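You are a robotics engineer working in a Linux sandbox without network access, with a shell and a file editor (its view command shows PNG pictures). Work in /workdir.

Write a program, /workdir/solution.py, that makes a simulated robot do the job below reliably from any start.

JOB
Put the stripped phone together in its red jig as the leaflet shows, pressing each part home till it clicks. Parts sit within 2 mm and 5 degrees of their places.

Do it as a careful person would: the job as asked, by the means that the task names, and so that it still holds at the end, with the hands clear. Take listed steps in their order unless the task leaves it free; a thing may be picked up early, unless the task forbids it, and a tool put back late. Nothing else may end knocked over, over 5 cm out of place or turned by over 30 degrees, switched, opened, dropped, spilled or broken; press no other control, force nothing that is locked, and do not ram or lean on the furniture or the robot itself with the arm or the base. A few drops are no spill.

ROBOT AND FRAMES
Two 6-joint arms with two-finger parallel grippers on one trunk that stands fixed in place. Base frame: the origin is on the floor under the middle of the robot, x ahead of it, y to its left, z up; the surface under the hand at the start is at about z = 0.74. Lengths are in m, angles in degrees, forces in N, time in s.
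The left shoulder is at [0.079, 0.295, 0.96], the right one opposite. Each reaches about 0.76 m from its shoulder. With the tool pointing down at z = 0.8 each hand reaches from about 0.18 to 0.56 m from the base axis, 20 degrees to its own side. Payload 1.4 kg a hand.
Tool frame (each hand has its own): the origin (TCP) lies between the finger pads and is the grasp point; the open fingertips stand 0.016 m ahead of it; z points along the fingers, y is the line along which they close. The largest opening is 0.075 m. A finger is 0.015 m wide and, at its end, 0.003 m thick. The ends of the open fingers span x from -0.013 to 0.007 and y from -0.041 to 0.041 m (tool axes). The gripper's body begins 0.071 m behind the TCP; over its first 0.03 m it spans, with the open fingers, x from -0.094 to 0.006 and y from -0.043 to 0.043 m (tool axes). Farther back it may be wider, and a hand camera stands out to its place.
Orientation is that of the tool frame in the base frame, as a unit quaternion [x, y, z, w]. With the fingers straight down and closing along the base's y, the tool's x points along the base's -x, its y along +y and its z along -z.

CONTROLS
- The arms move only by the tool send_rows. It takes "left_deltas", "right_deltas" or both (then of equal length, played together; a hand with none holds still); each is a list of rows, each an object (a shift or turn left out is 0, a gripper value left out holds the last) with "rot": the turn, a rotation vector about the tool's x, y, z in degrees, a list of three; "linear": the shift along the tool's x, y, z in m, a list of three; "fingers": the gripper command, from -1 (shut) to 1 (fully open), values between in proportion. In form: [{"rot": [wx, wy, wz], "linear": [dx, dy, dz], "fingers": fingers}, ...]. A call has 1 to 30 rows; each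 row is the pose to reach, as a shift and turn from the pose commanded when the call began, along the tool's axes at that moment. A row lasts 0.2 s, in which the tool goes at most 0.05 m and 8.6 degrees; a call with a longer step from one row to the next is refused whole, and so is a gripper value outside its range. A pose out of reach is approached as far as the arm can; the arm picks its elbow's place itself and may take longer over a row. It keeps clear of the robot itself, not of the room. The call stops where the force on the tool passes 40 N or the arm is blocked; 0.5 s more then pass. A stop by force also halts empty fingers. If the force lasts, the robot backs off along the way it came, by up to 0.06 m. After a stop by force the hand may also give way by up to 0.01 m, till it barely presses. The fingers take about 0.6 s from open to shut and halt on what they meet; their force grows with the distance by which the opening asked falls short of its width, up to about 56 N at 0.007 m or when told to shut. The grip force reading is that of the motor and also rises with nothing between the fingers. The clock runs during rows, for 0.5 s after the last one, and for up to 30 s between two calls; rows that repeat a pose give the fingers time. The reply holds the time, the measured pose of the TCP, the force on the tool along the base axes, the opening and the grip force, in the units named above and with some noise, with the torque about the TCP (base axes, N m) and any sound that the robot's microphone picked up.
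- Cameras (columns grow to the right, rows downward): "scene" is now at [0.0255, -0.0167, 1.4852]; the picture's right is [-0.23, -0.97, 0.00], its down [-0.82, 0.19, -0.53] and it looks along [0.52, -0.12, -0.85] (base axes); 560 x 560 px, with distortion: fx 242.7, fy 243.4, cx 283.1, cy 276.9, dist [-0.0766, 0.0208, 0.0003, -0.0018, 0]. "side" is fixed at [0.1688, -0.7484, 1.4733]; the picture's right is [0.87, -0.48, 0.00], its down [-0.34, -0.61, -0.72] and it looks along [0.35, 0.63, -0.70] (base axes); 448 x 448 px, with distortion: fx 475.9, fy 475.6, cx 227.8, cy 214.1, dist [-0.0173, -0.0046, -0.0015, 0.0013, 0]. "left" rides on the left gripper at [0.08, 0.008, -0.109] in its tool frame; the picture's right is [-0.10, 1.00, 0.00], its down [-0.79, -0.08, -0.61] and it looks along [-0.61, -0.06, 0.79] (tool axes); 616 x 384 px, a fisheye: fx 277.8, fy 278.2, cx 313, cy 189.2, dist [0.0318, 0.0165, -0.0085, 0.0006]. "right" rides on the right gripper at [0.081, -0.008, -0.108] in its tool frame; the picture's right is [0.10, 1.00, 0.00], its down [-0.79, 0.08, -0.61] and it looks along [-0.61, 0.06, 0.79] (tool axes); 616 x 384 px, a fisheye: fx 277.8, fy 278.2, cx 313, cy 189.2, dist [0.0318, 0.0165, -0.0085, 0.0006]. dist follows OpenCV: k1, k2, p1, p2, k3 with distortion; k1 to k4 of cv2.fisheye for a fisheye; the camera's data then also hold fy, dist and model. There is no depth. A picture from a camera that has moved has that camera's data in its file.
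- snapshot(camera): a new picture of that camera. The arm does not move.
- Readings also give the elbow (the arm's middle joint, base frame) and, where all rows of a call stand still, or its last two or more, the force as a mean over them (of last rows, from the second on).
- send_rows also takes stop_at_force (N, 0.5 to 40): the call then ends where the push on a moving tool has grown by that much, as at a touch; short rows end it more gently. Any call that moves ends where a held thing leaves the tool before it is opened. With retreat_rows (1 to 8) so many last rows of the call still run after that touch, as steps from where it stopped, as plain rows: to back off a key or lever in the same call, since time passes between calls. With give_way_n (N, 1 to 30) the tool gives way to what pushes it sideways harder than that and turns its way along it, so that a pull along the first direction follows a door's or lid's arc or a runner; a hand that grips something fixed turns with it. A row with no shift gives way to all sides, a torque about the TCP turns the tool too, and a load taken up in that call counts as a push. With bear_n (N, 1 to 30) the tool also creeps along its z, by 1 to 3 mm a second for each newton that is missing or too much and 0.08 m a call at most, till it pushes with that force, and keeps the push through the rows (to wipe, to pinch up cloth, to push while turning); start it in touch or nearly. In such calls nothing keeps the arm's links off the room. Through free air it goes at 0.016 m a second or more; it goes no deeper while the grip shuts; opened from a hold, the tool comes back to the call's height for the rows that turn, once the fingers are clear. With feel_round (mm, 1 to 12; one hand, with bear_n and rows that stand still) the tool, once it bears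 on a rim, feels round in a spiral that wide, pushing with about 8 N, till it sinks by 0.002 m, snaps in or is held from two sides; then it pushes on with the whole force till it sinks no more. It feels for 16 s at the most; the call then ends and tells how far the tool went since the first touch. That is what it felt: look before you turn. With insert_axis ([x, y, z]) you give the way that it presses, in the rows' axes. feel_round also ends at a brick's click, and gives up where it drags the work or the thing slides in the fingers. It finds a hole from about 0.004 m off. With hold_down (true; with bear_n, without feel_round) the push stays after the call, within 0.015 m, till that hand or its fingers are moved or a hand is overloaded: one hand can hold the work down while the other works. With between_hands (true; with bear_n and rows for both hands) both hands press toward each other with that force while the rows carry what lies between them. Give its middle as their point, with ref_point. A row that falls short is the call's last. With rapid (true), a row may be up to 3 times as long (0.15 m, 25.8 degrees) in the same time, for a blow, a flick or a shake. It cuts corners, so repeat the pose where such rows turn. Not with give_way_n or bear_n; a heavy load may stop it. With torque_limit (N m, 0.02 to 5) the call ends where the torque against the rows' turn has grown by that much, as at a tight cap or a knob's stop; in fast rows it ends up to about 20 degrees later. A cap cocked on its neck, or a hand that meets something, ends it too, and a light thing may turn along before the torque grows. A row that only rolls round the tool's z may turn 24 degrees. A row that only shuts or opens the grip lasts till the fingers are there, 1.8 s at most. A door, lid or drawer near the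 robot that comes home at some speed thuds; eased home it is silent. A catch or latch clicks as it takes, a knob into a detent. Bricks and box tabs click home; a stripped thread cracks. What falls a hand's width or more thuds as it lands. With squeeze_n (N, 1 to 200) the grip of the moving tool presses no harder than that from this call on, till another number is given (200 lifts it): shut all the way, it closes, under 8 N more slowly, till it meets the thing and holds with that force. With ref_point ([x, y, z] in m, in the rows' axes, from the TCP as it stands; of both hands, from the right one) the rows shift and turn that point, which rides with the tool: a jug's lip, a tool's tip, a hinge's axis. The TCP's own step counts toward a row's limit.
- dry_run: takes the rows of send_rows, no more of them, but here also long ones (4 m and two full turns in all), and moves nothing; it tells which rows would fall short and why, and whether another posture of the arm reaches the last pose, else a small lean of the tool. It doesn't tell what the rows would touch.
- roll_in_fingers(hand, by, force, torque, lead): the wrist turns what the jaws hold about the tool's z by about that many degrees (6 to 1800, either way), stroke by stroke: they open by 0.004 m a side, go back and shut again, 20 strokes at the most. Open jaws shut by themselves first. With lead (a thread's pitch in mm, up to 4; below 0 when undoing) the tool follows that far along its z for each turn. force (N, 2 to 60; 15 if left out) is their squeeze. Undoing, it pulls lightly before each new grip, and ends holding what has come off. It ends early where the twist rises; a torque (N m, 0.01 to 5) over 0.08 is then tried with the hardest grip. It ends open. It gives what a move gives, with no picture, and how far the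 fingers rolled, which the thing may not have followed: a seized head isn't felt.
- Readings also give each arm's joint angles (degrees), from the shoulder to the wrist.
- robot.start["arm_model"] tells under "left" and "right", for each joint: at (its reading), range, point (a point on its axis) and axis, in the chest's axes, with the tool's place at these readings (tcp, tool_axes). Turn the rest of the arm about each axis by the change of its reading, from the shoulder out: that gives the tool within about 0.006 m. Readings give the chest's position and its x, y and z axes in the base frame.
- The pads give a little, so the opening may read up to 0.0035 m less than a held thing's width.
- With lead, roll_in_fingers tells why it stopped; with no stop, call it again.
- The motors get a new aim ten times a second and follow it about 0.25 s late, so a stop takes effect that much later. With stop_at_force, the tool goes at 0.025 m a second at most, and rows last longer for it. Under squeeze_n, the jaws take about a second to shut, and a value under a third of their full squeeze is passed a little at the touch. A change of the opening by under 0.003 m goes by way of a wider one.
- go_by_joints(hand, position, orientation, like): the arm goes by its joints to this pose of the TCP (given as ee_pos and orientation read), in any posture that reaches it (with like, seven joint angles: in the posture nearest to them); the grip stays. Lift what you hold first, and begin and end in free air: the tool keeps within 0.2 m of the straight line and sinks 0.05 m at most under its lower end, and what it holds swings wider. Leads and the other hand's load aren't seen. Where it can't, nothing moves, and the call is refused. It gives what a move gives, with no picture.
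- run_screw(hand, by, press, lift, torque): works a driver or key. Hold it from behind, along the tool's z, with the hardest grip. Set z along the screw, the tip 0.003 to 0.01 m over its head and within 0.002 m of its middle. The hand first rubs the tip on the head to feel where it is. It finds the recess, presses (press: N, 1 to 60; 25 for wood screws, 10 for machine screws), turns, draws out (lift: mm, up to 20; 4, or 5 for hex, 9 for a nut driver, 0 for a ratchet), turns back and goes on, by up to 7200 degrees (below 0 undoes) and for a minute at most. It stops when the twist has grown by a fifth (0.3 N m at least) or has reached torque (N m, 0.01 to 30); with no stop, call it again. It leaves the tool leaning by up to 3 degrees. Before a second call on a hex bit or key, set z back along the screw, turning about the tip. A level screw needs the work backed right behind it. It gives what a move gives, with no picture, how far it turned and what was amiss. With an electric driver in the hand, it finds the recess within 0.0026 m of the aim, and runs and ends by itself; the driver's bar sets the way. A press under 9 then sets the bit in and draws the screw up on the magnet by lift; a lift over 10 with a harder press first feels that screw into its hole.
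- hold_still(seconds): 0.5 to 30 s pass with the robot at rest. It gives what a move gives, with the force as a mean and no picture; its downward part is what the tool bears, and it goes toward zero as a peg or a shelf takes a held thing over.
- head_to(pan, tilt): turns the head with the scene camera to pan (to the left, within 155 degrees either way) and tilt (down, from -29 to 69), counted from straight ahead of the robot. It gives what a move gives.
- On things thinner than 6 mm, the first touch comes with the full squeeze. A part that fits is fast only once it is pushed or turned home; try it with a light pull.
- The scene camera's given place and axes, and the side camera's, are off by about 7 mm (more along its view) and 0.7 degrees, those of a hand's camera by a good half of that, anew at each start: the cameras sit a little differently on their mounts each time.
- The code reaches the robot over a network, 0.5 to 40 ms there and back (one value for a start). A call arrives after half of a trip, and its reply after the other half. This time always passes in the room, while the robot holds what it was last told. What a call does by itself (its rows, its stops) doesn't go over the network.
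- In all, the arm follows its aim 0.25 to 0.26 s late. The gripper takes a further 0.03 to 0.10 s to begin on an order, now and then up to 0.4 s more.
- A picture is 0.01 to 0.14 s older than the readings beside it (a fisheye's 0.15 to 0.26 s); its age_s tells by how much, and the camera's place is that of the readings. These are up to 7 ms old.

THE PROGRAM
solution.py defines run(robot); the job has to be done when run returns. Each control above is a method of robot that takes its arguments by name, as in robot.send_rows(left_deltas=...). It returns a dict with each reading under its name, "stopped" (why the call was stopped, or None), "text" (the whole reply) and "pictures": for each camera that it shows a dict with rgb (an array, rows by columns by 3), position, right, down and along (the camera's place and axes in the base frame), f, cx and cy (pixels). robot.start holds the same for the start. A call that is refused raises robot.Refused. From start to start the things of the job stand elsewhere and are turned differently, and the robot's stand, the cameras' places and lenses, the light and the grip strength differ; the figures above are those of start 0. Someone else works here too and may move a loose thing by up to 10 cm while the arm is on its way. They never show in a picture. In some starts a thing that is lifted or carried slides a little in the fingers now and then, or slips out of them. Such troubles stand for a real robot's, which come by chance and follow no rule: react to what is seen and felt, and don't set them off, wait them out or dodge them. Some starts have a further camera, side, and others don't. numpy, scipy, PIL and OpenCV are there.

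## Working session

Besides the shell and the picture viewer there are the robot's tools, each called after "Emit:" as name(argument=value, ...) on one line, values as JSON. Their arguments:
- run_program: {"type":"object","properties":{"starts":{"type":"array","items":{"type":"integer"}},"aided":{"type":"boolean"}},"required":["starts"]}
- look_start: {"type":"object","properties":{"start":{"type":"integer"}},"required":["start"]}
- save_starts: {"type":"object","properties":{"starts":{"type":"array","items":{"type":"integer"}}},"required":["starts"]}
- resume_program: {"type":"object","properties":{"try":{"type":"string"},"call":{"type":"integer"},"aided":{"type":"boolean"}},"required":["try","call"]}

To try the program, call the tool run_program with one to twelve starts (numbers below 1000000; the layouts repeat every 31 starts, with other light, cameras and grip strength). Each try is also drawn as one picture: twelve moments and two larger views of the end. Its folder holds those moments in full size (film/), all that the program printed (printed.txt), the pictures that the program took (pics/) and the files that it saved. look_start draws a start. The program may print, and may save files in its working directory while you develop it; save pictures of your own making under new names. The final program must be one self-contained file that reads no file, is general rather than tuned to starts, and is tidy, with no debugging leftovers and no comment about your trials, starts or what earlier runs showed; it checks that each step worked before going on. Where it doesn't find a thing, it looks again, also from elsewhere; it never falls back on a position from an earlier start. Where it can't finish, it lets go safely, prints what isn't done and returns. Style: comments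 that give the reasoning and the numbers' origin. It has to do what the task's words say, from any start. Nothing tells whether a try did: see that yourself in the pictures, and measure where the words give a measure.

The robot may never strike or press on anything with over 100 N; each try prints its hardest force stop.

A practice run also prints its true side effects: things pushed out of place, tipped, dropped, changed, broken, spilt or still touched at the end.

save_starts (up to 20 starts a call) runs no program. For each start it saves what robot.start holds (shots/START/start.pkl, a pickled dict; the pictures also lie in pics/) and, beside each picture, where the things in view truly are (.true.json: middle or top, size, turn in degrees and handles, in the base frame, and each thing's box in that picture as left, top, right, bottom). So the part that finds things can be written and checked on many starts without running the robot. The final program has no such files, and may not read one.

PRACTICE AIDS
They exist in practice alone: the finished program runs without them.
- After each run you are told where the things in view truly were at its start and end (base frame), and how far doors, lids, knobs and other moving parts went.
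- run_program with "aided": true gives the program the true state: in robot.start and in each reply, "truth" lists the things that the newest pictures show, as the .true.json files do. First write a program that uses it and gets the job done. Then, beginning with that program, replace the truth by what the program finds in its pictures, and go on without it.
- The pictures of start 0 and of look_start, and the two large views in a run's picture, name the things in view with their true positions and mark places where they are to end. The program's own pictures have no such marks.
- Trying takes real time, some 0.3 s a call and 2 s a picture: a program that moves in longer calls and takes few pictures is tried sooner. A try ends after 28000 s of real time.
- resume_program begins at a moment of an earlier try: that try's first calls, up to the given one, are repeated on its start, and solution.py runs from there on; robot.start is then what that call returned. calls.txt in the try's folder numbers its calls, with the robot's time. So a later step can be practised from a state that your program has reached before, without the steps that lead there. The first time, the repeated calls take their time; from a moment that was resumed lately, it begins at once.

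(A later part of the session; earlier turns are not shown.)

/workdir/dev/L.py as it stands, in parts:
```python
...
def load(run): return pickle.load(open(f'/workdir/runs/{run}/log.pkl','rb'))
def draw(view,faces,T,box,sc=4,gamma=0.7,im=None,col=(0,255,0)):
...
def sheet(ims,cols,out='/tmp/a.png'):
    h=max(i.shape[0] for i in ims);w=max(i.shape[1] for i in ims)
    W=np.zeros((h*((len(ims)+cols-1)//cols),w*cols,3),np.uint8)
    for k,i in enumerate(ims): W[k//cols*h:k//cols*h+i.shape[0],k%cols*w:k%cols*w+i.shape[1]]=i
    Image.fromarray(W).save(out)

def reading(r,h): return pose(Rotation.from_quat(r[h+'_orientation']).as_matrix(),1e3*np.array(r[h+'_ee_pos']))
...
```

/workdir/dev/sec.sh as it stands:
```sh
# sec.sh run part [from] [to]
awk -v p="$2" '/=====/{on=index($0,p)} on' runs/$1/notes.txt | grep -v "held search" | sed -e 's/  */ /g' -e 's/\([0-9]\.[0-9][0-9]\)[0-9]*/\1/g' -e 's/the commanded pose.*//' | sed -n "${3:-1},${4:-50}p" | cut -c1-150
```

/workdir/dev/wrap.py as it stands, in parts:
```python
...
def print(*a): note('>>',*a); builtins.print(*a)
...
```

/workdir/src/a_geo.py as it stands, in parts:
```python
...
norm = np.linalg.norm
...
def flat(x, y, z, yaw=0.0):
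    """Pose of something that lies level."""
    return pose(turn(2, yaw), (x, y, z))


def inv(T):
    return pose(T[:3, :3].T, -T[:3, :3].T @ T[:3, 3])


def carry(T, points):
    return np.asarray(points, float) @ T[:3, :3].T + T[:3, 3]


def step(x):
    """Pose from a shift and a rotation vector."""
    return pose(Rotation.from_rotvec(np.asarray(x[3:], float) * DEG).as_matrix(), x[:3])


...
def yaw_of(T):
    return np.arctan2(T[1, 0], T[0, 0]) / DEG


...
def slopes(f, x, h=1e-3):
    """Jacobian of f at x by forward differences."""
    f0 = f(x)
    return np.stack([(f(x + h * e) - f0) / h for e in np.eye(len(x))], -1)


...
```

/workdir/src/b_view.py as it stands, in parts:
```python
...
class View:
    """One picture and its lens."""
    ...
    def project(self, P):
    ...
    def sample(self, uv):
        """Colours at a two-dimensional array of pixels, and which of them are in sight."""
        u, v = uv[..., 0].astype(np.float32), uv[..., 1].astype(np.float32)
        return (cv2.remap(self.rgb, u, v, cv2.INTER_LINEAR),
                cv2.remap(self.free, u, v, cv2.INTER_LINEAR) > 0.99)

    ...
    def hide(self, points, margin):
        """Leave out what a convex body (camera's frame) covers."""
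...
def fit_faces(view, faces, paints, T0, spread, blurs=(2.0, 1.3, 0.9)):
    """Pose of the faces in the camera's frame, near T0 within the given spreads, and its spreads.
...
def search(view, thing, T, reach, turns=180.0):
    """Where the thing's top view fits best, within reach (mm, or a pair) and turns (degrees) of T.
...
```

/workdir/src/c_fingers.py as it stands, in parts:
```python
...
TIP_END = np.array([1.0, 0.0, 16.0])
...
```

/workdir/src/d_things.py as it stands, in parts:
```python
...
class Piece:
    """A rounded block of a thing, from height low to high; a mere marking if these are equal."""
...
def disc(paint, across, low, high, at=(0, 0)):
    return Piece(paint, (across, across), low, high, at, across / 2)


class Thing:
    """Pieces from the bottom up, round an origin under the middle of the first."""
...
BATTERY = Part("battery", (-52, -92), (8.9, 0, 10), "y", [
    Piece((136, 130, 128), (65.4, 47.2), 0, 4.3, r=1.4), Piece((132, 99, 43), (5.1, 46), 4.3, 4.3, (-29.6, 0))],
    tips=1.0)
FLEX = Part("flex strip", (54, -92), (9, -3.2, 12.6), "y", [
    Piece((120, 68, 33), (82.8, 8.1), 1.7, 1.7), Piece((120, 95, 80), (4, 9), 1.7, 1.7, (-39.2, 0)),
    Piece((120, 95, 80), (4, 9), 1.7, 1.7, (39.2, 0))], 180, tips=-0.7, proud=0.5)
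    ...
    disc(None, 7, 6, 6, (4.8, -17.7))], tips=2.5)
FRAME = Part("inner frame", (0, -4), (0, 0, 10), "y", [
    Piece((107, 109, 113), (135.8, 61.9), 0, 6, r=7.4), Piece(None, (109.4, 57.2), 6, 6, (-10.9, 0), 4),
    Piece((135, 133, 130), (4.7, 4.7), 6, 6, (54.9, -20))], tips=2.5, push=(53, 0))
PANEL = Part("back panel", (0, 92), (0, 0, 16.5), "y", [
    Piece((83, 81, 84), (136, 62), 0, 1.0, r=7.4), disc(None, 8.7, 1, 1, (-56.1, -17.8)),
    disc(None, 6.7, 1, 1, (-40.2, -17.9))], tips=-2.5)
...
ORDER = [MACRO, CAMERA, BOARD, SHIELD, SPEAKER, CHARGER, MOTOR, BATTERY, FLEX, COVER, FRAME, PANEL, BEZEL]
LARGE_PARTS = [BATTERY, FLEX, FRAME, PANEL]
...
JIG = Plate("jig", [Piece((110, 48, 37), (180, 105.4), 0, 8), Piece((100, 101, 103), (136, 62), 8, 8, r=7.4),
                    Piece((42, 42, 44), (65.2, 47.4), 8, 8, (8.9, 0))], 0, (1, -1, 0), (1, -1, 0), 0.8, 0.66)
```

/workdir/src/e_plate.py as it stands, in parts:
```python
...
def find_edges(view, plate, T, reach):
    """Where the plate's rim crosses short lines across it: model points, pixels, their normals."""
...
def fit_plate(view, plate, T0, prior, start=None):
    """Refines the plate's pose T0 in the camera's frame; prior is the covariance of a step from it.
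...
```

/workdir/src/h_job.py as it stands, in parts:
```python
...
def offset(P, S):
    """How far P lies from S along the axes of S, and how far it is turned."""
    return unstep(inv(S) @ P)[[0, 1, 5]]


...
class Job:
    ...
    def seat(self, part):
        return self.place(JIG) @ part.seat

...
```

```bash
cd /workdir; cat /tmp/o1 /tmp/o2; cat > dev/slips.py <<'E'
exec(open('/workdir/dev/L.py').read()); import os
for d in sorted(sum([glob.glob(f'/workdir/runs/{a}*') for a in sys.argv[1:]],[])):
    run=os.path.basename(d)
    if not os.path.exists(d+'/log.pkl'): continue
    L=load(run); T={}
    hist=[]
    for i,(t,r,c) in enumerate(L):
        for x in r.get('truth') or []: T[x['name']]=(i,x)
        hist.append(dict(T))
    for i,(t,r,c) in enumerate(L):
        if c and c[0]=='send_rows' and 'left the tool' in (r['stopped'] or ''):
            h='left' if 'left_deltas' in c[1] else 'right'
            tip=carry(reading(r,h),TIP_END); t0=carry(reading(L[i-1][1],h),TIP_END)
            n=min((k for k in hist[i-1] if 'rest' not in k and 'chassis' not in k),key=lambda k:norm(np.array(hist[i-1][k][1]['centre'])*1e3-t0))
            a=hist[i-1][n][1]; j=next((j for j in range(i+1,len(L)) if hist[j][n][0]>i),None); b=hist[j][n][1] if j else None
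            print(run,i,h,n,re.search(r'row \d+',r['stopped'])[0],'of',len(c[1][h+'_deltas']),r.get('heard'),'from',t0.round(),'at',tip.round(),'| was',a['centre'],a['yaw'],'now',b and (b['centre'],b['yaw'],b['tilt'],b['foot_top_z']))
E
python3 dev/slips.py 01[5-9] 02
```

```text
022_start1 101
022_start2 65
022_start4 82
022_start3 64

real	10m52.945s
user	10m26.644s
sys	0m5.737s
022_start5 66
022_start6 125
022_start17 65
022_start20 50
022_start25 50
017_start11 178 right macro camera row 5 of 12 None from [460. -95. 755.] at [470. -91. 774.] | was [0.488, -0.105, 0.756] -123.0 now ([0.494, -0.102, 0.754], -128.0, 2, [0.752, 0.757])
019_start11 342 right grey back panel row 7 of 7 None from [ 571. -388.  754.] at [ 572. -389.  756.] | was [0.567, -0.391, 0.754] -93.0 now ([0.554, -0.39, 0.753], -92.0, 14, [0.745, 0.762])
019_start17 189 right blue charging board row 3 of 9 None from [ 581. -187.  758.] at [ 585. -187.  782.] | was [0.575, -0.194, 0.753] -90.0 now ([0.578, -0.194, 0.753], -89.0, 2, [0.751, 0.754])
019_start17 200 right blue charging board row 5 of 12 None from [ 581. -190.  759.] at [ 581. -190.  779.] | was [0.578, -0.194, 0.753] -89.0 now ([0.574, -0.194, 0.752], -90.0, 0, [0.75, 0.753])
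019_start17 215 right blue charging board row 5 of 13 None from [ 579. -188.  758.] at [ 582. -189.  776.] | was [0.574, -0.194, 0.752] -90.0 now ([0.575, -0.194, 0.752], -90.0, 0, [0.75, 0.753])
019_start17 238 right blue charging board row 4 of 13 None from [ 576. -188.  758.] at [ 574. -188.  771.] | was [0.575, -0.194, 0.752] -90.0 now ([0.574, -0.194, 0.752], -90.0, 0, [0.75, 0.753])
019_start17 246 right blue charging board row 5 of 13 None from [ 580. -189.  758.] at [ 579. -189.  775.] | was [0.574, -0.195, 0.752] -90.0 now ([0.574, -0.194, 0.752], -90.0, 1, [0.751, 0.754])
019_start17 255 right blue charging board row 5 of 13 None from [ 577. -190.  758.] at [ 577. -191.  777.] | was [0.574, -0.195, 0.752] -90.0 now ([0.572, -0.194, 0.754], -91.0, 1, [0.752, 0.755])
019_start17 261 right blue charging board row 6 of 13 None from [ 578. -188.  759.] at [ 579. -189.  781.] | was [0.572, -0.194, 0.753] -91.0 now ([0.569, -0.194, 0.753], -90.0, 2, [0.751, 0.755])
019_start17 270 right blue charging board row 6 of 13 None from [ 575. -189.  760.] at [ 579. -188.  784.] | was [0.569, -0.194, 0.753] -90.0 now ([0.564, -0.194, 0.753], -91.0, 2, [0.751, 0.755])
019_start17 278 right blue charging board row 6 of 14 None from [ 569. -189.  759.] at [ 570. -189.  779.] | was [0.564, -0.194, 0.753] -91.0 now ([0.557, -0.194, 0.753], -91.0, 2, [0.752, 0.755])
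019_start17 287 right blue charging board row 6 of 15 None from [ 561. -188.  759.] at [ 558. -190.  776.] | was [0.557, -0.194, 0.753] -91.0 now ([0.55, -0.194, 0.754], -91.0, 3, [0.752, 0.755])
019_start17 296 right blue charging board row 5 of 16 None from [ 555. -188.  759.] at [ 555. -189.  777.] | was [0.55, -0.193, 0.754] -92.0 now ([0.546, -0.193, 0.754], -93.0, 3, [0.752, 0.756])
022_start17 103 right green main board row 6 of 10 None from [591. -84. 767.] at [594. -82. 786.] | was [0.586, -0.095, 0.757] -89.0 now ([0.588, -0.092, 0.753], -88.0, 3, [0.75, 0.756])
022_start20 307 right orange flex strip row 3 of 7 pop, pop from [ 522. -165.  756.] at [ 524. -165.  758.] | was [0.523, -0.152, 0.754] -89.0 now ([0.523, -0.152, 0.752], -92.0, 3, [0.748, 0.755])
022_start3 255 right white phone battery row 12 of 22 None from [ 433. -278.  753.] at [ 483. -160.  785.] | was [0.433, -0.278, 0.755] -100.0 now ([0.487, -0.182, 0.75], -89.0, 14, [0.74, 0.76])
022_start3 435 left twin lens bezel row 12 of 29 None from [508. 197. 748.] at [439.  35. 779.] | was [0.51, 0.198, 0.754] -120.0 now ([0.508, 0.162, 0.752], -77.0, 90, [0.745, 0.76])
022_start4 97 right green main board row 9 of 9 None from [483. -97. 756.] at [483. -94. 755.] | was [0.484, -0.097, 0.757] -90.0 now ([0.486, -0.096, 0.753], -91.0, 0, [0.752, 0.755])
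022_start4 116 right green main board row 4 of 9 snap from [485. -96. 754.] at [488. -92. 775.] | was [0.485, -0.095, 0.754] -90.0 now ([0.487, -0.095, 0.753], -91.0, 2, [0.751, 0.755])
022_start4 192 right blue charging board row 10 of 20 None from [362. -71. 740.] at [ 432. -122.  785.] | was [0.363, -0.071, 0.742] -93.0 now ([0.364, -0.071, 0.741], -92.0, 0, [0.74, 0.743])
022_start4 344 right orange flex strip row 2 of 7 None from [ 474. -164.  754.] at [ 474. -164.  755.] | was [0.474, -0.153, 0.754] -90.0 now ([0.474, -0.152, 0.754], -89.0, 0, [0.753, 0.755])
022_start6 742 right grey back panel row 1 of 7 None from [ 589. -345.  750.] at [ 593. -346.  753.] | was [0.587, -0.349, 0.754] -98.0 now ([0.596, -0.35, 0.754], -97.0, 0, [0.753, 0.755])
```

```bash
cd /workdir; cat > dev/v5.py <<'E'
# jig aspect: fit pose + length from pictures that show both ends
exec(open('/workdir/dev/L.py').read())
out=[]
for f in sorted(glob.glob('ds2/022*')):
  row=[]
  for d in pickle.load(open(f,'rb')):
    if 'jig' not in d['plates'] or d['kind']!='locate': continue
    part=[p for p in ORDER if p.name==d['part']][0]
    J=d['seat']@inv(part.seat); view=View(d['pic']); view.free=d['free'].astype(np.float32); T0=inv(d['camera'])@J
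    if norm((d['P']-d['seat'])[:2,3])>10: continue
    P,uv,n,_=find_edges(view,JIG,T0,3)
    if len(P)<30: continue
    ends=[np.sum(P[:,0]==s*JIG.size[0]/2) for s in (-1,1)]; sides=[np.sum(P[:,1]==s*JIG.size[1]/2) for s in (-1,1)]
    if min(ends)<8 or min(sides)<8: continue
    x=np.zeros(7); W=np.diag(1/np.square([5,5,5,2,2,2,5.]))
    def miss(x): return np.sum((view.project(carry(T0@step(x[:6]),P*(1+x[6]/JIG.size[0],1,1)))-uv)*n,1)
    for _ in range(6):
        r=miss(x); Jm=slopes(miss,x); w=1/(1+(r/0.5)**2)/.36; H=Jm.T@(w[:,None]*Jm)+W; x=x-np.linalg.solve(H,Jm.T@(w*r)+W@x)
    cam=inv(J)@d['camera'][:,3]
    out.append([x[6],np.sqrt(np.linalg.inv(H)[6,6]),*cam[:3]]); row.append(x[6])
  print(f,np.array(row))
out=np.array(out); print(len(out),np.median(out,0))
E
python3 dev/v5.py
```

```text
ds2/022_start1.pkl [-0.62  0.59  1.84  2.7   0.79  0.17  0.97  0.73  0.9   1.07  0.85  0.95  0.93]
ds2/022_start17.pkl [2.15 0.74 0.67 2.89]
ds2/022_start2.pkl [ 2.54 -0.02  1.96  2.76]
ds2/022_start20.pkl [2.51 0.67 0.66 0.73]
ds2/022_start25.pkl []
ds2/022_start3.pkl [ 2.85 -0.61  0.9   2.09  2.7   0.83  0.73  0.79  0.66]
ds2/022_start4.pkl [2.63 1.72 0.48 1.7  2.64 2.59]
ds2/022_start5.pkl [0.96 0.48]
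ds2/022_start6.pkl [ 2.36 -0.89  0.49  0.5   2.26 -0.89  0.46  1.62  0.47  2.41 -0.88  1.61  2.53  1.68  0.54  0.61  0.76  0.44  0.62  0.52  0.67  0.65  0.62  0.69  0.69  0.75  0.65  0.67  0.73  0.75  0.64  0.73  0.64
  0.65]
76 [  0.74   0.66  63.36  -5.88 151.26]
```

```bash
cd /workdir; cat > dev/v6.py <<'E'
# jig size against truth
exec(open('/workdir/dev/L.py').read()); import collections,copy
cands=[(180,105.4),(181,105.4),(181.4,105.4),(182,106),(181.4,106)]
R=collections.defaultdict(list)
for f in sorted(glob.glob('ds2/02*')):
  for d in pickle.load(open(f,'rb')):
    part=[p for p in ORDER if p.name==d['part']][0]; t,c=d['truth'],d['chassis']
    if not t or not c or norm((d['P']-d['seat'])[:2,3])>6 or t['tilt']>1 or c['tilt']: continue
    if d['kind']=='locate' and abs(t['foot_top_z'][0]*1e3-d['P'][2,3])>1.6: continue
    J=d['seat']@inv(part.seat); view=View(d['pic']); view.free=d['free'].astype(np.float32); T0=inv(d['camera'])@J; Pc=inv(d['camera'])@d['P']
    if d['kind']=='held': view.hide(carry(Pc,np.vstack(part.faces)),2)
    tru=(inv(flat(c['centre'][0]*1e3,c['centre'][1]*1e3,740,c['yaw']))@np.r_[np.array(t['centre'][:2])*1e3,np.mean(t['foot_top_z'])*1e3,1])[:3]
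    row=[]
    A=np.eye(6); 
    for size in cands:
        pl=copy.copy(JIG); pl.size=np.array(size,float)
        fit=fit_plate(view,pl,T0,np.diag(np.square([2,2,2,.2,.2,.3])))
        if fit is None: break
        P=inv(fit[0])@Pc; cam=inv(fit[0])[:3,3]; p=P[:3,3]
        if d['kind']=='locate':
            top=p+(0,0,part.top); p=p+(top-cam)*(d['P'][2,3]-740-p[2])/(top[2]-cam[2])
        row.append(tru-p)
    else: R[d['kind'],part.name,int(np.sign(cam[0]-p[0])) if part in LARGE_PARTS else 0].append(row)
np.set_printoptions(precision=1)
print(cands)
for kind in ('locate','held'):
  for p in ORDER:
    for s in (-1,0,1):
      a=np.array(R[kind,p.name,s])
      if len(a): print('%-6s %-8s %2d n%2d'%(kind,p.name[-8:],s,len(a)),' '.join('%5.1f'%v for v in a[:,:,0].mean(0)),'|y',' '.join('%4.1f'%v for v in a[:,[0,3],1].mean(0)),'|z',' '.join('%4.1f'%v for v in a[:,:,2].mean(0)-p.height/2) if kind=='held' else '','sd',a[:,3].std(0))
E
time python3 dev/v6.py
```

```text
[(180, 105.4), (181, 105.4), (181.4, 105.4), (182, 106), (181.4, 106)]
locate o camera  0 n22  -0.6  -0.3  -0.2  -0.1  -0.2 |y  0.7  0.7 |z  sd [0.3 0.8 0. ]
locate n camera  0 n11  -0.6  -0.1   0.1   0.3  -0.0 |y -0.1  0.0 |z  sd [0.2 0.2 0. ]
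locate in board  0 n11  -0.7  -0.2  -0.1  -0.0  -0.3 |y  0.1 -0.0 |z  sd [0.4 0.3 0. ]
locate r shield  0 n12  -0.5  -0.0   0.2   0.2  -0.1 |y -0.0 -0.1 |z  sd [0.5 0.4 0.4]
locate dspeaker  0 n15   0.6   0.2  -0.0  -0.1   0.1 |y -0.1 -0.3 |z  sd [0.5 0.4 0. ]
locate ng board  0 n11   0.8   0.4   0.3   0.1   0.4 |y  0.0 -0.0 |z  sd [0.3 0.3 0. ]
locate on motor  0 n11   0.7   0.4   0.2   0.1   0.3 |y  0.3  0.3 |z  sd [0.5 0.5 0. ]
locate battery  -1 n 7  -0.2  -0.4  -0.5  -0.4  -0.4 |y  0.2  0.2 |z  sd [0.4 0.3 0. ]
locate battery   1 n13   1.3   0.9   0.8   0.9   1.1 |y  0.1  0.2 |z  sd [0.3 0.5 0. ]
locate ex strip -1 n 2  -0.8  -0.9  -0.9  -0.9  -0.9 |y -0.1 -0.2 |z  sd [0.  0.3 0. ]
locate ex strip  1 n17   1.5   1.1   0.9   1.1   1.4 |y -0.0  0.0 |z  sd [0.6 0.5 0.7]
locate rd cover  0 n 6  -0.8  -0.4  -0.2  -0.1  -0.4 |y -0.0  0.0 |z  sd [0.2 0.4 0. ]
locate er frame -1 n 5  -0.5  -1.0  -1.2  -1.0  -0.7 |y -0.3 -0.3 |z  sd [0.5 0.3 0. ]
locate er frame  1 n 4   1.0   1.5   1.7   1.6   1.3 |y -0.1 -0.1 |z  sd [0.2 0.3 0. ]
locate ck panel -1 n 1  -1.2  -0.8  -0.6  -0.8  -1.1 |y -0.3 -0.3 |z  sd [0. 0. 0.]
locate ck panel  1 n 8   0.8   1.1   1.2   1.2   1.0 |y  0.0  0.1 |z  sd [0.2 0.4 0.3]
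locate ns bezel  0 n10  -0.7  -0.2  -0.1   0.0  -0.2 |y -0.8 -0.8 |z  sd [0.7 0.5 0.2]
held   o camera  0 n39  -0.1   0.1   0.1   0.2   0.1 |y -0.1  0.7 |z  1.0  0.4  0.1 -0.3  0.1 sd [0.5 1.  0.8]
held   n camera  0 n20  -0.3   0.2   0.4  -0.0  -0.3 |y -0.1 -0.0 |z  0.4  0.4  0.4 -0.3 -0.3 sd [0.8 0.4 0.6]
held   in board  0 n29  -0.5  -0.3  -0.2  -0.1  -0.2 |y -0.0  0.6 |z  0.0 -0.4 -0.6 -1.0 -0.8 sd [0.3 0.8 0.9]
held   r shield  0 n25  -0.6  -0.3  -0.1  -0.1  -0.3 |y  0.9  1.4 |z -0.0 -0.3 -0.5 -1.0 -0.8 sd [0.4 1.2 0.6]
held   dspeaker  0 n23   0.9   0.5   0.4   0.2   0.4 |y -0.6 -0.1 |z  0.3  0.0 -0.1 -0.7 -0.5 sd [0.2 0.6 0.6]
held   ng board  0 n22   1.5   1.1   1.0   0.8   1.0 |y  0.1  0.8 |z -0.2 -0.6 -0.8 -1.3 -1.1 sd [0.3 0.7 0.8]
held   on motor  0 n21   1.1   0.7   0.6   0.4   0.6 |y -0.4  0.3 |z  1.0  0.3  0.1 -0.4  0.0 sd [0.3 0.4 0.6]
held   battery  -1 n16  -0.8  -0.9  -1.0  -0.7  -0.6 |y -0.1 -0.1 |z  1.5  1.5  1.5  0.7  0.7 sd [0.8 0.3 0.8]
held   battery   1 n19   2.1   1.8   1.6   1.3   1.6 |y  0.2  0.2 |z  1.7  1.5  1.4  0.8  0.9 sd [0.4 0.3 0.3]
held   ex strip -1 n 6  -0.5   0.0   0.2   0.2  -0.1 |y -0.3 -0.2 |z  2.1  2.1  2.1  1.2  1.2 sd [0.2 0.5 0.5]
held   ex strip  1 n22   1.8   1.3   1.1   0.8   1.1 |y  0.1  0.0 |z  1.6  1.6  1.6  0.8  0.8 sd [0.6 0.4 0.6]
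held   rd cover  0 n14  -0.4   0.1   0.3  -0.1  -0.4 |y  0.0  0.0 |z -0.0 -0.1 -0.1 -0.8 -0.8 sd [0.6 0.4 0.6]
held   er frame -1 n 9  -0.6  -0.7  -0.9  -0.7  -0.5 |y -0.1 -0.1 |z  0.8  0.8  0.8 -0.0 -0.0 sd [0.7 0.3 0.4]
held   er frame  1 n23   1.5   1.4   1.4   1.0   1.1 |y  0.1  0.1 |z  0.7  0.7  0.6 -0.1 -0.1 sd [1.1 0.3 0.3]
held   ck panel -1 n 2  -1.4  -0.9  -0.7  -0.4  -0.7 |y -0.3 -0.3 |z  0.1  0.0  0.0 -0.7 -0.7 sd [0.2 0.  0.5]
held   ck panel  1 n16   1.0   0.9   0.8   0.4   0.4 |y  0.1  0.1 |z  1.1  1.0  1.0  0.3  0.3 sd [0.6 0.3 0.4]
held   ns bezel  0 n17  -0.6  -0.3  -0.1  -0.1  -0.3 |y -0.4  0.2 |z  0.5  0.0 -0.1 -0.7 -0.4 sd [0.5 0.5 0.5]
real	2m2.266s
user	1m59.176s
sys	0m0.980s
```

```bash
cd /workdir; for r in 021_start2 021_start5 021_start9 022_start1 022_start2 022_start4 022_start5 022_start6 022_start17 022_start3; do echo $r; sh dev/sec.sh $r flex 1 40 | grep -E "stage|pick miss|closed|in hand|miss.*TRUTH" | awk '/pick miss/{l=$0;next} /closed/{print l} {print}' | awk '{print} /TRUTH/{exit}' | tail -5| cut -c1-105; done
```

```text
021_start2
021_start5
021_start9
022_start1
 stage flex strip [ 384.71 -337.01 753. ] -99.32 Grip(180, 0, -10)
 pick miss [ 0.14 -0.37 -0.49 -0.16 -0.3 -0.26] [ 0.6 -0.1 1.5]
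 closed 6.8 37.1 [ 0.32 0.91 0.05 -0.32 -0.29 -0.1 ]
 in hand [-0.05 0.1 -0.39 0.01 0.62 -0.27] [0.22 0.09 0.35 0.15 0.29 0.17] 6.8
 miss [ 0.4 0.64 6.13 0.17 0.71 -0.24] [ 0.8 -0.8 0.7] TRUTH [2. 0.2 0. ] tilt 1 z [19. 22.]
022_start2
 stage flex strip [ 373.52 -511.54 753. ] -113.49 Grip(180, 0, 0)
 pick miss [-0.3 0.63 0.14 -0.07 0.11 -0.1 ] [-1.3 0.1 0.1]
 closed 6.89 37.4 [ 0.16 0.55 -0.24 -0.01 0.01 0.06]
 in hand [ 0.05 0.01 -0.6 0.01 1.28 -0.22] [0.19 0.07 0.33 0.15 0.32 0.15] 6.89
 miss [-2.93 1.28 7.97 0.54 1.77 -0.15] [0.5 0.1 1.5] TRUTH [-1. 1.2 0. ] tilt 0 z [22. 25.]
022_start4
 stage flex strip [ 333.3 -463.03 753. ] -81.88 Grip(0, -24, -10)
 pick miss [ 0.96 0.29 0.55 -0.07 0.04 0.02] [ 0.1 -0.1 0.5]
 closed 7.2 38.8 [ 0.98 -0.21 0.67 -0.11 0.04 0.18]
 in hand [-4.36 0.05 -0.01 -0. 0.4 -0.18] [0.09 0.12 0.41 0.15 0.68 0.22] 7.2
 miss [-3.65 0.12 6.03 -0.06 0.56 -0.16] [-0.2 -0.4 1.4] TRUTH [-4. -0.8 0. ] tilt 0 z [20. 23.]
022_start5
 stage flex strip [ 414.87 -421.79 753. ] -74.76 Grip(0, -24, -10)
 pick miss [ 0.1 0.37 -0.13 0.01 -0.05 -0.11] [-0.9 0.6 1.8]
 closed 6.89 35.4 [-0.02 0.06 0.04 0.1 -0.11 -0.09]
 in hand [-3.75 0.01 0.46 0. -0.23 -0.31] [0.09 0.12 0.35 0.15 0.59 0.22] 6.89
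 miss [-3.32 0.81 8. 0.02 0.15 -0.37] [ 0.4 -0.2 0.8] TRUTH [-4. 1.2 0. ] tilt 1 z [22. 25.]
022_start6
 stage flex strip [ 400.72 -376.81 753. ] -98.87 Grip(180, 0, -10)
 pick miss [ 0.14 0.18 0.14 -0.25 -0.03 -0.13] [ 0.5 -1.1 0.6]
 closed 7.2 24.5 [ 0.66 0.39 -0.17 -0.41 -0.02 -0.04]
 in hand [ 0.15 0.11 -0.38 -0. 0.37 -0.03] [0.23 0.1 0.37 0.15 0.35 0.2 ] 7.2
 miss [ 0.9 -0.91 3.59 -0.12 0.12 -0.28] [1.9 2.1 1.7] TRUTH [ 2. -0.8 0. ] tilt 0 z [16. 18.]
022_start17
 stage flex strip [ 436.74 -400.99 753. ] -113.15 Grip(0, -20, -10)
 pick miss [ 0.52 1.17 -0.29 -0.09 -0.06 -0.32] [ 1.5 -0.6 0.4]
 closed 7.10 37.4 [ 0.49 1.4 -0.87 -0.06 0.11 -0.31]
 in hand [-3.56 -0. 0.29 0. -0.67 -0.34] [0.09 0.13 0.36 0.15 0.54 0.23] 7.10
 miss [-3.28 0.45 6.06 0.22 -0.6 -0.54] [-2.7 -1.1 1.6] TRUTH [-4. 0.2 -1. ] tilt 0 z [20. 22.]
022_start3
 stage flex strip [ 410.19 -394.14 753. ] -100.69 Grip(180, 0, 0)
 pick miss [-0.83 0.42 0.39 0.08 0.03 0.17] [ 0. -0.6 0.7]
 closed 6.7 36.6 [-1.49 0.63 0.19 -0.01 -0.05 0.17]
 in hand [-0.25 -0.03 -0.54 0.02 0.9 -0.26] [0.19 0.07 0.34 0.15 0.37 0.15] 6.7
 miss [-0.79 0.67 6.26 0.07 0.78 -0.3 ] [-1.1 -0.2 1.2] TRUTH [1. 1.2 0. ] tilt 0 z [20. 23.]awk: fatal: cannot open file `runs/021_start2/notes.txt' for reading: No such file or directory
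awk: fatal: cannot open file `runs/021_start5/notes.txt' for reading: No such file or directory
awk: fatal: cannot open file `runs/021_start9/notes.txt' for reading: No such file or directory
```

```bash
cd /workdir; cat > dev/v7.py <<'E'
# mean rectified view at the true pose
exec(open('/workdir/dev/L.py').read()); import collections,copy,os
JIG.size=np.array([181.4,105.5])
R=collections.defaultdict(list); H={'battery':4.4,'flex strip':2.1,'inner frame':6.0,'back panel':1.5}
for f in sorted(glob.glob('ds2/02*')):
  for d in pickle.load(open(f,'rb')):
    part=[p for p in ORDER if p.name==d['part']][0]; t,c=d['truth'],d['chassis']
    if part not in LARGE_PARTS or not t or not c or norm((d['P']-d['seat'])[:2,3])>6 or t['tilt']>1 or c['tilt']: continue
    J=d['seat']@inv(part.seat); view=View(d['pic']); view.free=d['free'].astype(np.float32); T0=inv(d['camera'])@J; Pc=inv(d['camera'])@d['P']
    if d['kind']=='held': view.hide(carry(Pc,np.vstack(part.faces)),2)
    fit=fit_plate(view,JIG,T0,np.diag(np.square([2,2,2,.2,.2,.3])))
    if fit is None: continue
    tru=(inv(flat(c['centre'][0]*1e3,c['centre'][1]*1e3,740,c['yaw']))@np.r_[np.array(t['centre'][:2])*1e3,np.mean(t['foot_top_z'])*1e3,1])[:3]
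    P=inv(fit[0])@Pc; P=flat(tru[0],P[1,3],tru[2]+H[part.name]/2,yaw_of(P)); cam=inv(fit[0])[:3,3]
    ims=[]
    for s in (-1,1):
        x,y=np.meshgrid(np.arange(-6,6,.05)+s*round(part.size[0])/2,np.arange(-7,7,.1)+(0 if part is FLEX else 14))
        ims.append(view.sample(view.project(carry(fit[0]@P,np.dstack([x,y,0*x]))))[0]/d['grey']*150)
    R[part.name,d['kind'],int(np.sign(cam[0]-tru[0]))].append(np.hstack(ims))
out=[]
for p in LARGE_PARTS:
  for kind in('held','locate'):
    for s in (-1,1):
        a=R[p.name,kind,s]; im=np.mean(a,0).clip(0,255).astype(np.uint8) if len(a) else np.zeros((140,480,3),np.uint8)
        im=np.ascontiguousarray(im[:,:,:])
        for u in (120,360):
            for k in range(-3,4): cv2.line(im,(u+20*k,120 if k else 95),(u+20*k,139),(0,255,0),1)
        cv2.putText(im,'%s %s cam%+d n%d L%d'%(p.name,kind,s,len(a),round(p.size[0])),(3,14),0,.5,(255,0,0),1); out.append(im)
sheet(out,2)
E
python3 dev/v7.py
```

```text
(no output)
```

View /tmp/a.png

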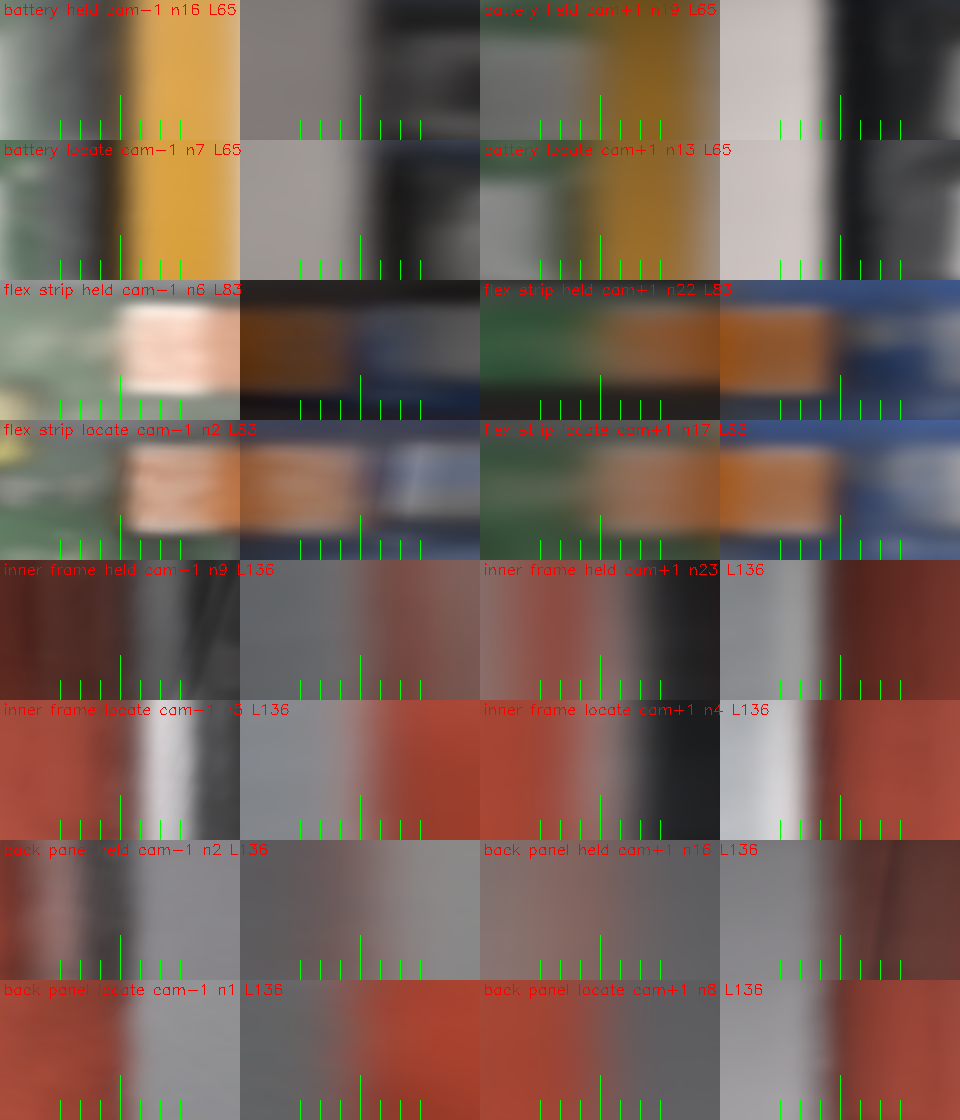

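```bash
cd /workdir; cat > dev/v8.py <<'E'
exec(open('/workdir/dev/L.py').read()); import collections,copy,os
JIG.size=np.array([181.4,105.5])
def bat(a,b,h): return [Piece((136,130,128),(a,b),0,h,r=1.4),Piece((132,99,43),(5.1,b-1.2),h,h,(-a/2+3.1,0))]
def flex(a,h,e=True): return [Piece((120,68,33),(a,8.1),h,h)]+[Piece((120,95,80),(4,9),h,h,(s*(a/2-2.2),0)) for s in(-1,1) if e]
def frame(a,b,h): return [Piece((107,109,113),(a,b),0,h,r=7.4),Piece(None,(109.4*a/135.8,b-4.7),h,h,(-10.9,0),4),Piece((135,133,130),(4.7,4.7),h,h,(54.9*a/135.8,-20))]
def panel(a,b,h): return [Piece((83,81,84),(a,b),0,h,r=7.4),disc(None,8.7,h,h,(-56.1*a/136,-17.8)),disc(None,6.7,h,h,(-40.2*a/136,-17.9))]
C={BATTERY:[bat(65.4,47.2,4.3),bat(64.7,46.7,4.3),bat(64.7,46.7,4.8),bat(64.4,46.6,4.5)],FLEX:[flex(82.8,1.7),flex(82.4,2.1),flex(82.0,2.4),flex(82.2,2.1,False)],
 FRAME:[frame(135.8,61.9,6),frame(135,61.5,6),frame(135,61.5,6.6),frame(134.6,61.4,6.6)],PANEL:[panel(136,62,1),panel(135,61.6,1),panel(135,61.6,1.5),panel(134.6,61.4,1.5)]}
HH={BATTERY:4.4,FLEX:2.1,FRAME:6.6,PANEL:1.5}
R=collections.defaultdict(list)
for f in sorted(glob.glob('ds2/02*')):
  for d in pickle.load(open(f,'rb')):
    part=[p for p in ORDER if p.name==d['part']][0]; t,c=d['truth'],d['chassis']
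    if part not in LARGE_PARTS or str(LARGE_PARTS.index(part)) not in sys.argv[1] or not t or not c or norm((d['P']-d['seat'])[:2,3])>6 or t['tilt']>1 or c['tilt']: continue
    J=d['seat']@inv(part.seat); view=View(d['pic']); view.free=d['free'].astype(np.float32); view.grey=d['grey']; T0=inv(d['camera'])@J; Pc=inv(d['camera'])@d['P']
    if d['kind']=='held': view.hide(carry(Pc,np.vstack(part.faces)),2)
    fit=fit_plate(view,JIG,T0,np.diag(np.square([2,2,2,.2,.2,.3]))); view.free=d['free'].astype(np.float32)
    if fit is None: continue
    tru=(inv(flat(c['centre'][0]*1e3,c['centre'][1]*1e3,740,c['yaw']))@np.r_[np.array(t['centre'][:2])*1e3,np.mean(t['foot_top_z'])*1e3-HH[part]/2,1])[:3]
    P=inv(fit[0])@Pc; cam=inv(fit[0])[:3,3]; row=[]
    if d['kind']=='held': free=(part.radius/55)**2; spread=[.15+free,.15,.15+free/2,.15,.15+free,.5]
    else:
        if abs(tru[2]-part.seat[2,3]-2)>.9: continue
        spread=[2,2,.1,.2,.2,4]; P=flat(*tru[:2],part.seat[2,3]+2,yaw_of(P))
    for pieces in C[part]:
        th=Thing('x',pieces); T,_=fit_faces(view,th.faces,th.paints,fit[0]@P,spread); row.append(tru-(inv(fit[0])@T)[:3,3])
    R[part.name,d['kind'],int(np.sign(cam[0]-tru[0]))].append(row)
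np.set_printoptions(precision=1)
for k in sorted(R):
    a=np.array(R[k]); print(k,len(a),'x',a[:,:,0].mean(0),'sd',a[:,:,0].std(0),'z',a[:,:,2].mean(0))
E
export OMP_NUM_THREADS=1; python3 dev/v8.py 013 > /tmp/o1 & python3 dev/v8.py 2 > /tmp/o2; wait; cat /tmp/o1 /tmp/o2
```

```text
('back panel', 'held', -1) 2 x [-0.7 -0.  -0.   0.3] sd [0.1 0.1 0.2 0.2] z [-0.4 -1.1 -0.6 -0.9]
('back panel', 'held', 1) 16 x [0.7 0.1 0.2 0.1] sd [0.5 0.7 0.6 0.6] z [ 0.6 -0.1  0.4  0.1]
('back panel', 'locate', -1) 1 x [-0.5 -0.1 -0.   0.1] sd [0. 0. 0. 0.] z [-0.  -0.4 -0.2 -0.4]
('back panel', 'locate', 1) 8 x [1.1 0.6 0.5 0.3] sd [0.2 0.2 0.2 0.2] z [ 0.5 -0.2  0.2 -0.1]
('battery', 'held', -1) 16 x [-1.  -0.4 -0.4 -0.2] sd [1.  0.8 0.8 0.8] z [ 1.5  0.2  0.6 -0.1]
('battery', 'held', 1) 19 x [1.6 0.7 0.7 0.5] sd [0.3 0.4 0.4 0.5] z [1.3 0.1 0.6 0. ]
('battery', 'locate', -1) 7 x [-0.4 -0.2 -0.  -0. ] sd [0.4 0.4 0.4 0.4] z [ 0.3  0.1  0.2 -0. ]
('battery', 'locate', 1) 13 x [0.8 0.7 0.5 0.5] sd [0.3 0.3 0.3 0.3] z [ 0.2  0.1  0.2 -0. ]
('flex strip', 'held', -1) 6 x [0.2 0.3 0.5 0.3] sd [0.2 0.2 0.2 0.2] z [1.7 1.8 1.8 1.6]
('flex strip', 'held', 1) 22 x [1.3 1.1 0.8 1. ] sd [0.5 0.5 0.5 0.5] z [1.6 1.7 1.7 1.5]
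('flex strip', 'locate', -1) 2 x [-0.4 -0.1  0.2 -0.2] sd [0.1 0.1 0.1 0.2] z [-0.1 -0.1 -0.1 -0.1]
('flex strip', 'locate', 1) 12 x [0.6 0.3 0.1 0.3] sd [0.3 0.3 0.4 0.3] z [-0.1 -0.1 -0.1 -0.1]
('inner frame', 'held', -1) 9 x [-0.8 -0.5 -0.5 -0.4] sd [0.4 0.4 0.4 0.4] z [ 0.3 -0.5  0.1 -0.1]
('inner frame', 'held', 1) 23 x [1.3 0.7 0.9 0.7] sd [1.1 1.1 1.2 1.2] z [ 0.2 -0.5  0.  -0.2]
('inner frame', 'locate', -1) 5 x [-1.  -0.6 -0.6 -0.4] sd [0.5 0.5 0.5 0.5] z [ 0.2 -0.6  0.  -0.2]
('inner frame', 'locate', 1) 4 x [1.5 1.  1.  0.8] sd [0.2 0.2 0.2 0.2] z [ 0.2 -0.5  0.  -0.2]
```

```bash
cd /workdir; cat > /tmp/q.py <<'E'
exec(open('/workdir/dev/L.py').read())
for run in ('022_start1','022_start2','022_start5','022_start6'):
  L=load(run); on=0
  for i,(t,r,c) in enumerate(L):
    tr={x['name']:x for x in r.get('truth') or []}
    s=tr.get('orange flex strip')
    if c and c[0]=='send_rows' and 'squeeze_n' in c[1] and s and abs(r['right_grip_width']-.007)<.0006 and s['centre'][1]<-.25:
        for j in (i-1,i,i+1):
            r=L[j][1]; s={x['name']:x for x in r.get('truth') or []}.get('orange flex strip')
            print(run,j,carry(reading(r,'right'),TIP_END),r['right_grip_width'],s and (s['centre'],s['tilt'],s['foot_top_z']))
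        break
E
python3 /tmp/q.py
```

```text
022_start1 259 [ 369.38 -357.34  749.1 ] 0.024 ([0.371, -0.349, 0.754], 0, [0.753, 0.755])
022_start1 260 [ 368.78 -357.04  749.1 ] 0.0068 ([0.37, -0.349, 0.754], 1, [0.753, 0.755])
022_start1 261 [ 475.3  -114.02  757.81] 0.0068 ([0.475, -0.101, 0.761], 1, [0.759, 0.762])
022_start2 282 [ 395.95 -506.81  755.02] 0.024 ([0.395, -0.499, 0.754], 0, [0.753, 0.755])
022_start2 283 [ 396.05 -506.71  754.92] 0.0069 ([0.395, -0.499, 0.754], 0, [0.753, 0.755])
022_start2 284 [ 528.29 -190.7   761.19] 0.0069 ([0.526, -0.198, 0.763], 0, [0.762, 0.765])
022_start5 252 [ 395.71 -418.61  759.94] 0.0241 ([0.395, -0.434, 0.754], 0, [0.753, 0.755])
022_start5 253 [ 395.68 -418.63  759.93] 0.0069 ([0.396, -0.434, 0.754], 0, [0.753, 0.755])
022_start5 254 [527.39 -85.33 760.56] 0.0069 ([0.526, -0.095, 0.764], 1, [0.762, 0.765])
022_start6 638 [ 406.39 -388.5   755.08] 0.024 ([0.407, -0.376, 0.754], 0, [0.753, 0.755])
022_start6 639 [ 406.38 -388.5   755.18] 0.0072 ([0.407, -0.376, 0.754], 0, [0.753, 0.755])
022_start6 640 [ 475.33 -102.3   760.45] 0.0072 ([0.474, -0.101, 0.757], 0, [0.756, 0.758])
```

```bash
cd /workdir; cat > dev/v9.py <<'E'
# v9.py run:i ... overlay from ds2 samples
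exec(open('/workdir/dev/L.py').read()); import os
ims=[]
for a in sys.argv[1:]:
  run,ii=a.split(':')
  for d in pickle.load(open(f'ds2/{run}.pkl','rb')):
    if str(d['i']) in ii.split(',') or d['part'].startswith(ii):
        part=[p for p in ORDER if p.name==d['part']][0]; view=View(d['pic']); T=inv(d['camera'])@d['P']
        u,v=view.project(T[:3,3]).astype(int); r=int(part.radius*2.2+10); box=(max(u-r,0),max(v-r,0),u+r,v+r); sc=int(240/r)
        ims+=[draw(view,[],T,box,sc),draw(view,part.faces,T,box,sc)]; print(run,d['i'],d['kind'],d['P'][:3,3],offset(d['P'],d['slot']),d['truth'] and d['truth']['centre'])
        if len(ims)>=8 or not ii[0].isdigit() and d['kind']=='held': break
if os.path.exists('/tmp/a.png'): os.remove('/tmp/a.png')
sheet(ims,4)
E
python3 dev/v9.py 022_start5:flex 022_start4:flex
```

```text
022_start5 249 locate [ 413.84 -426.3   753.  ] [ 3.98  0.16 -0.09] [0.395, -0.434, 0.754]
022_start5 255 held [534.69 -75.98 761.05] [-301.43  210.05  -13.08] [0.526, -0.095, 0.764]
022_start4 277 locate [ 332.96 -467.1   753.  ] [ 4.45  0.28 -0.04] [0.329, -0.46, 0.754]
022_start4 282 held [ 480.91 -147.5   758.36] [-291.27  191.54   -8.8 ] [0.474, -0.145, 0.762]
```

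View /tmp/a.png

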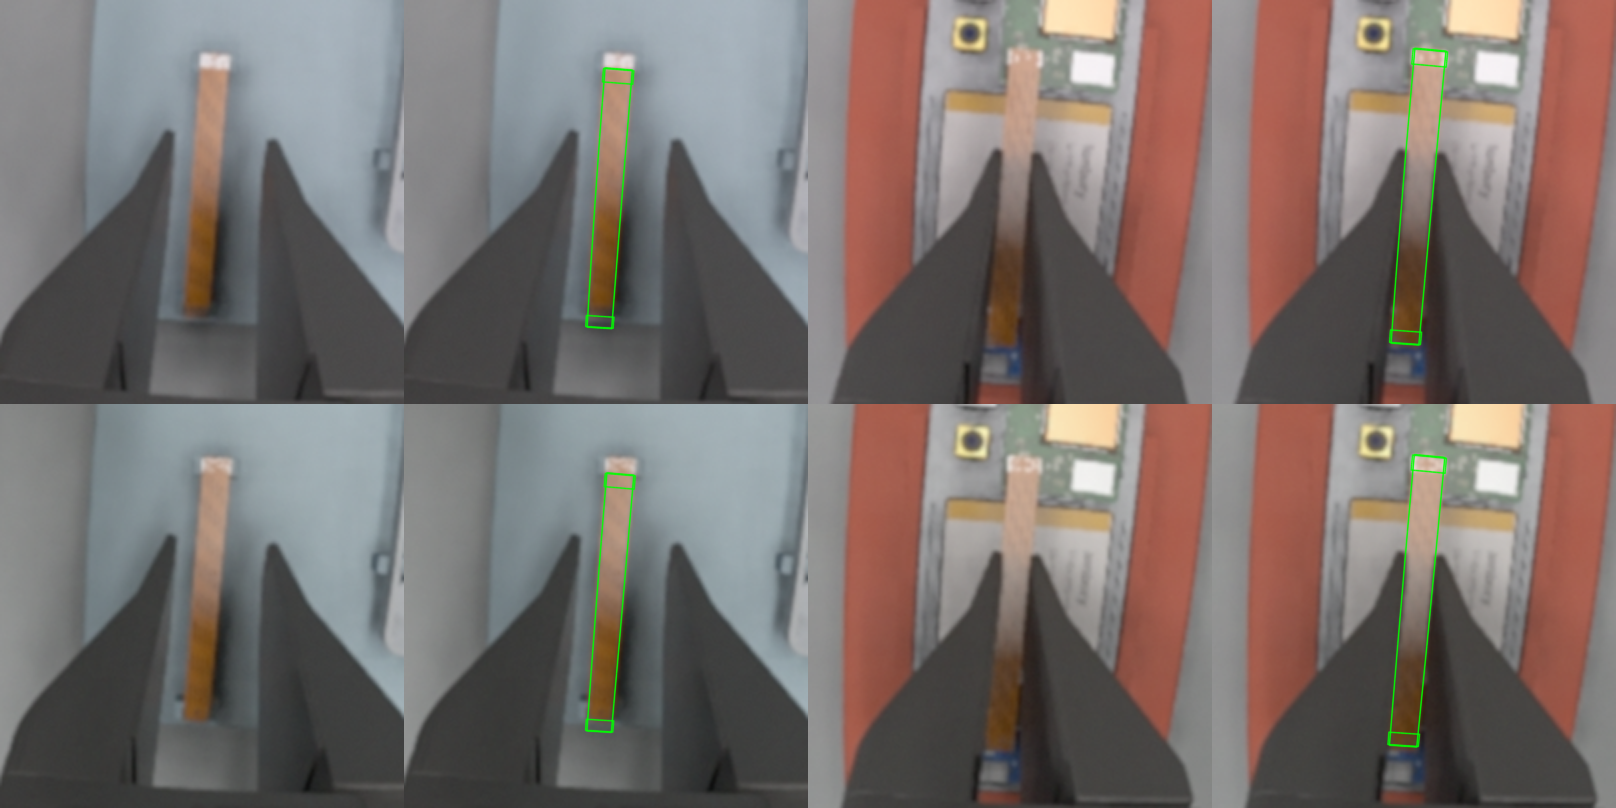

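```bash
cd /workdir; cat > dev/scores.py <<'E'
exec(open('/workdir/dev/L.py').read()); import collections
S=collections.defaultdict(list); Hh=collections.defaultdict(list)
for f in sorted(sum([glob.glob(f'/workdir/runs/{a}*/notes.txt') for a in sys.argv[1:]],[])):
    part=None
    for l in open(f):
        m=re.search(r"stage (.*?) \[",l)
        if m: part=m[1]
        if 'Setback' in l and 'start14' in f or 'hunt' in l and ('start25' in f or 'start20' in f): break
        m=re.search(r"locate (.*?) (\d\.\d+) ",l)
        if m: S[m[1]].append((float(m[2]),f.split('/')[-2][9:]))
        m=re.search(r"held search (\d\.\d+)",l)
        if m: Hh[part].append(round(float(m[1]),2))
for p in ORDER: print(p.name,len(S[p.name]),np.median([s for s,_ in S[p.name]]),sorted(S[p.name])[:5],'held',np.median(Hh[p.name]),sorted(Hh[p.name])[:3])
E
python3 dev/scores.py 022
```

```text
macro camera 32 0.62 [(0.54, '1'), (0.56, '25'), (0.57, '1'), (0.57, '6'), (0.58, '14')] held 0.44 [0.3, 0.37, 0.4]
main camera 32 0.7 [(0.64, '1'), (0.65, '14'), (0.65, '17'), (0.65, '25'), (0.65, '4')] held 0.57 [0.44, 0.44, 0.44]
main board 31 0.65 [(0.59, '17'), (0.6, '1'), (0.6, '2'), (0.61, '14'), (0.61, '25')] held 0.63 [0.49, 0.51, 0.52]
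copper shield 31 0.81 [(0.63, '14'), (0.67, '14'), (0.69, '1'), (0.7, '2'), (0.75, '17')] held 0.75 [0.61, 0.63, 0.66]
loudspeaker 31 0.78 [(0.73, '25'), (0.73, '25'), (0.74, '17'), (0.75, '20'), (0.75, '6')] held 0.67 [0.57, 0.58, 0.59]
charging board 31 0.69 [(0.27, '4'), (0.63, '2'), (0.63, '25'), (0.63, '3'), (0.63, '4')] held 0.55 [0.47, 0.47, 0.49]
vibration motor 27 0.81 [(0.77, '1'), (0.77, '4'), (0.78, '20'), (0.78, '25'), (0.78, '3')] held 0.61 [0.5, 0.51, 0.56]
battery 52 0.78 [(0.7, '2'), (0.71, '3'), (0.73, '3'), (0.73, '6'), (0.73, '6')] held 0.67 [0.49, 0.52, 0.52]
flex strip 30 0.645 [(0.07, '20'), (0.13, '25'), (0.28, '4'), (0.35, '25'), (0.42, '5')] held 0.41 [0.27, 0.29, 0.3]
board cover 19 0.77 [(0.71, '6'), (0.72, '4'), (0.72, '6'), (0.73, '1'), (0.73, '2')] held 0.67 [0.62, 0.63, 0.66]
inner frame 38 0.81 [(0.6, '4'), (0.65, '2'), (0.68, '5'), (0.7, '17'), (0.78, '1')] held 0.76 [0.54, 0.55, 0.56]
back panel 17 0.81 [(0.65, '2'), (0.66, '6'), (0.66, '6'), (0.67, '6'), (0.68, '4')] held 0.785 [0.69, 0.69, 0.7]
lens bezel 36 0.72 [(0.08, '1'), (0.12, '4'), (0.17, '3'), (0.22, '3'), (0.22, '3')] held 0.655 [0.55, 0.59, 0.61]
```

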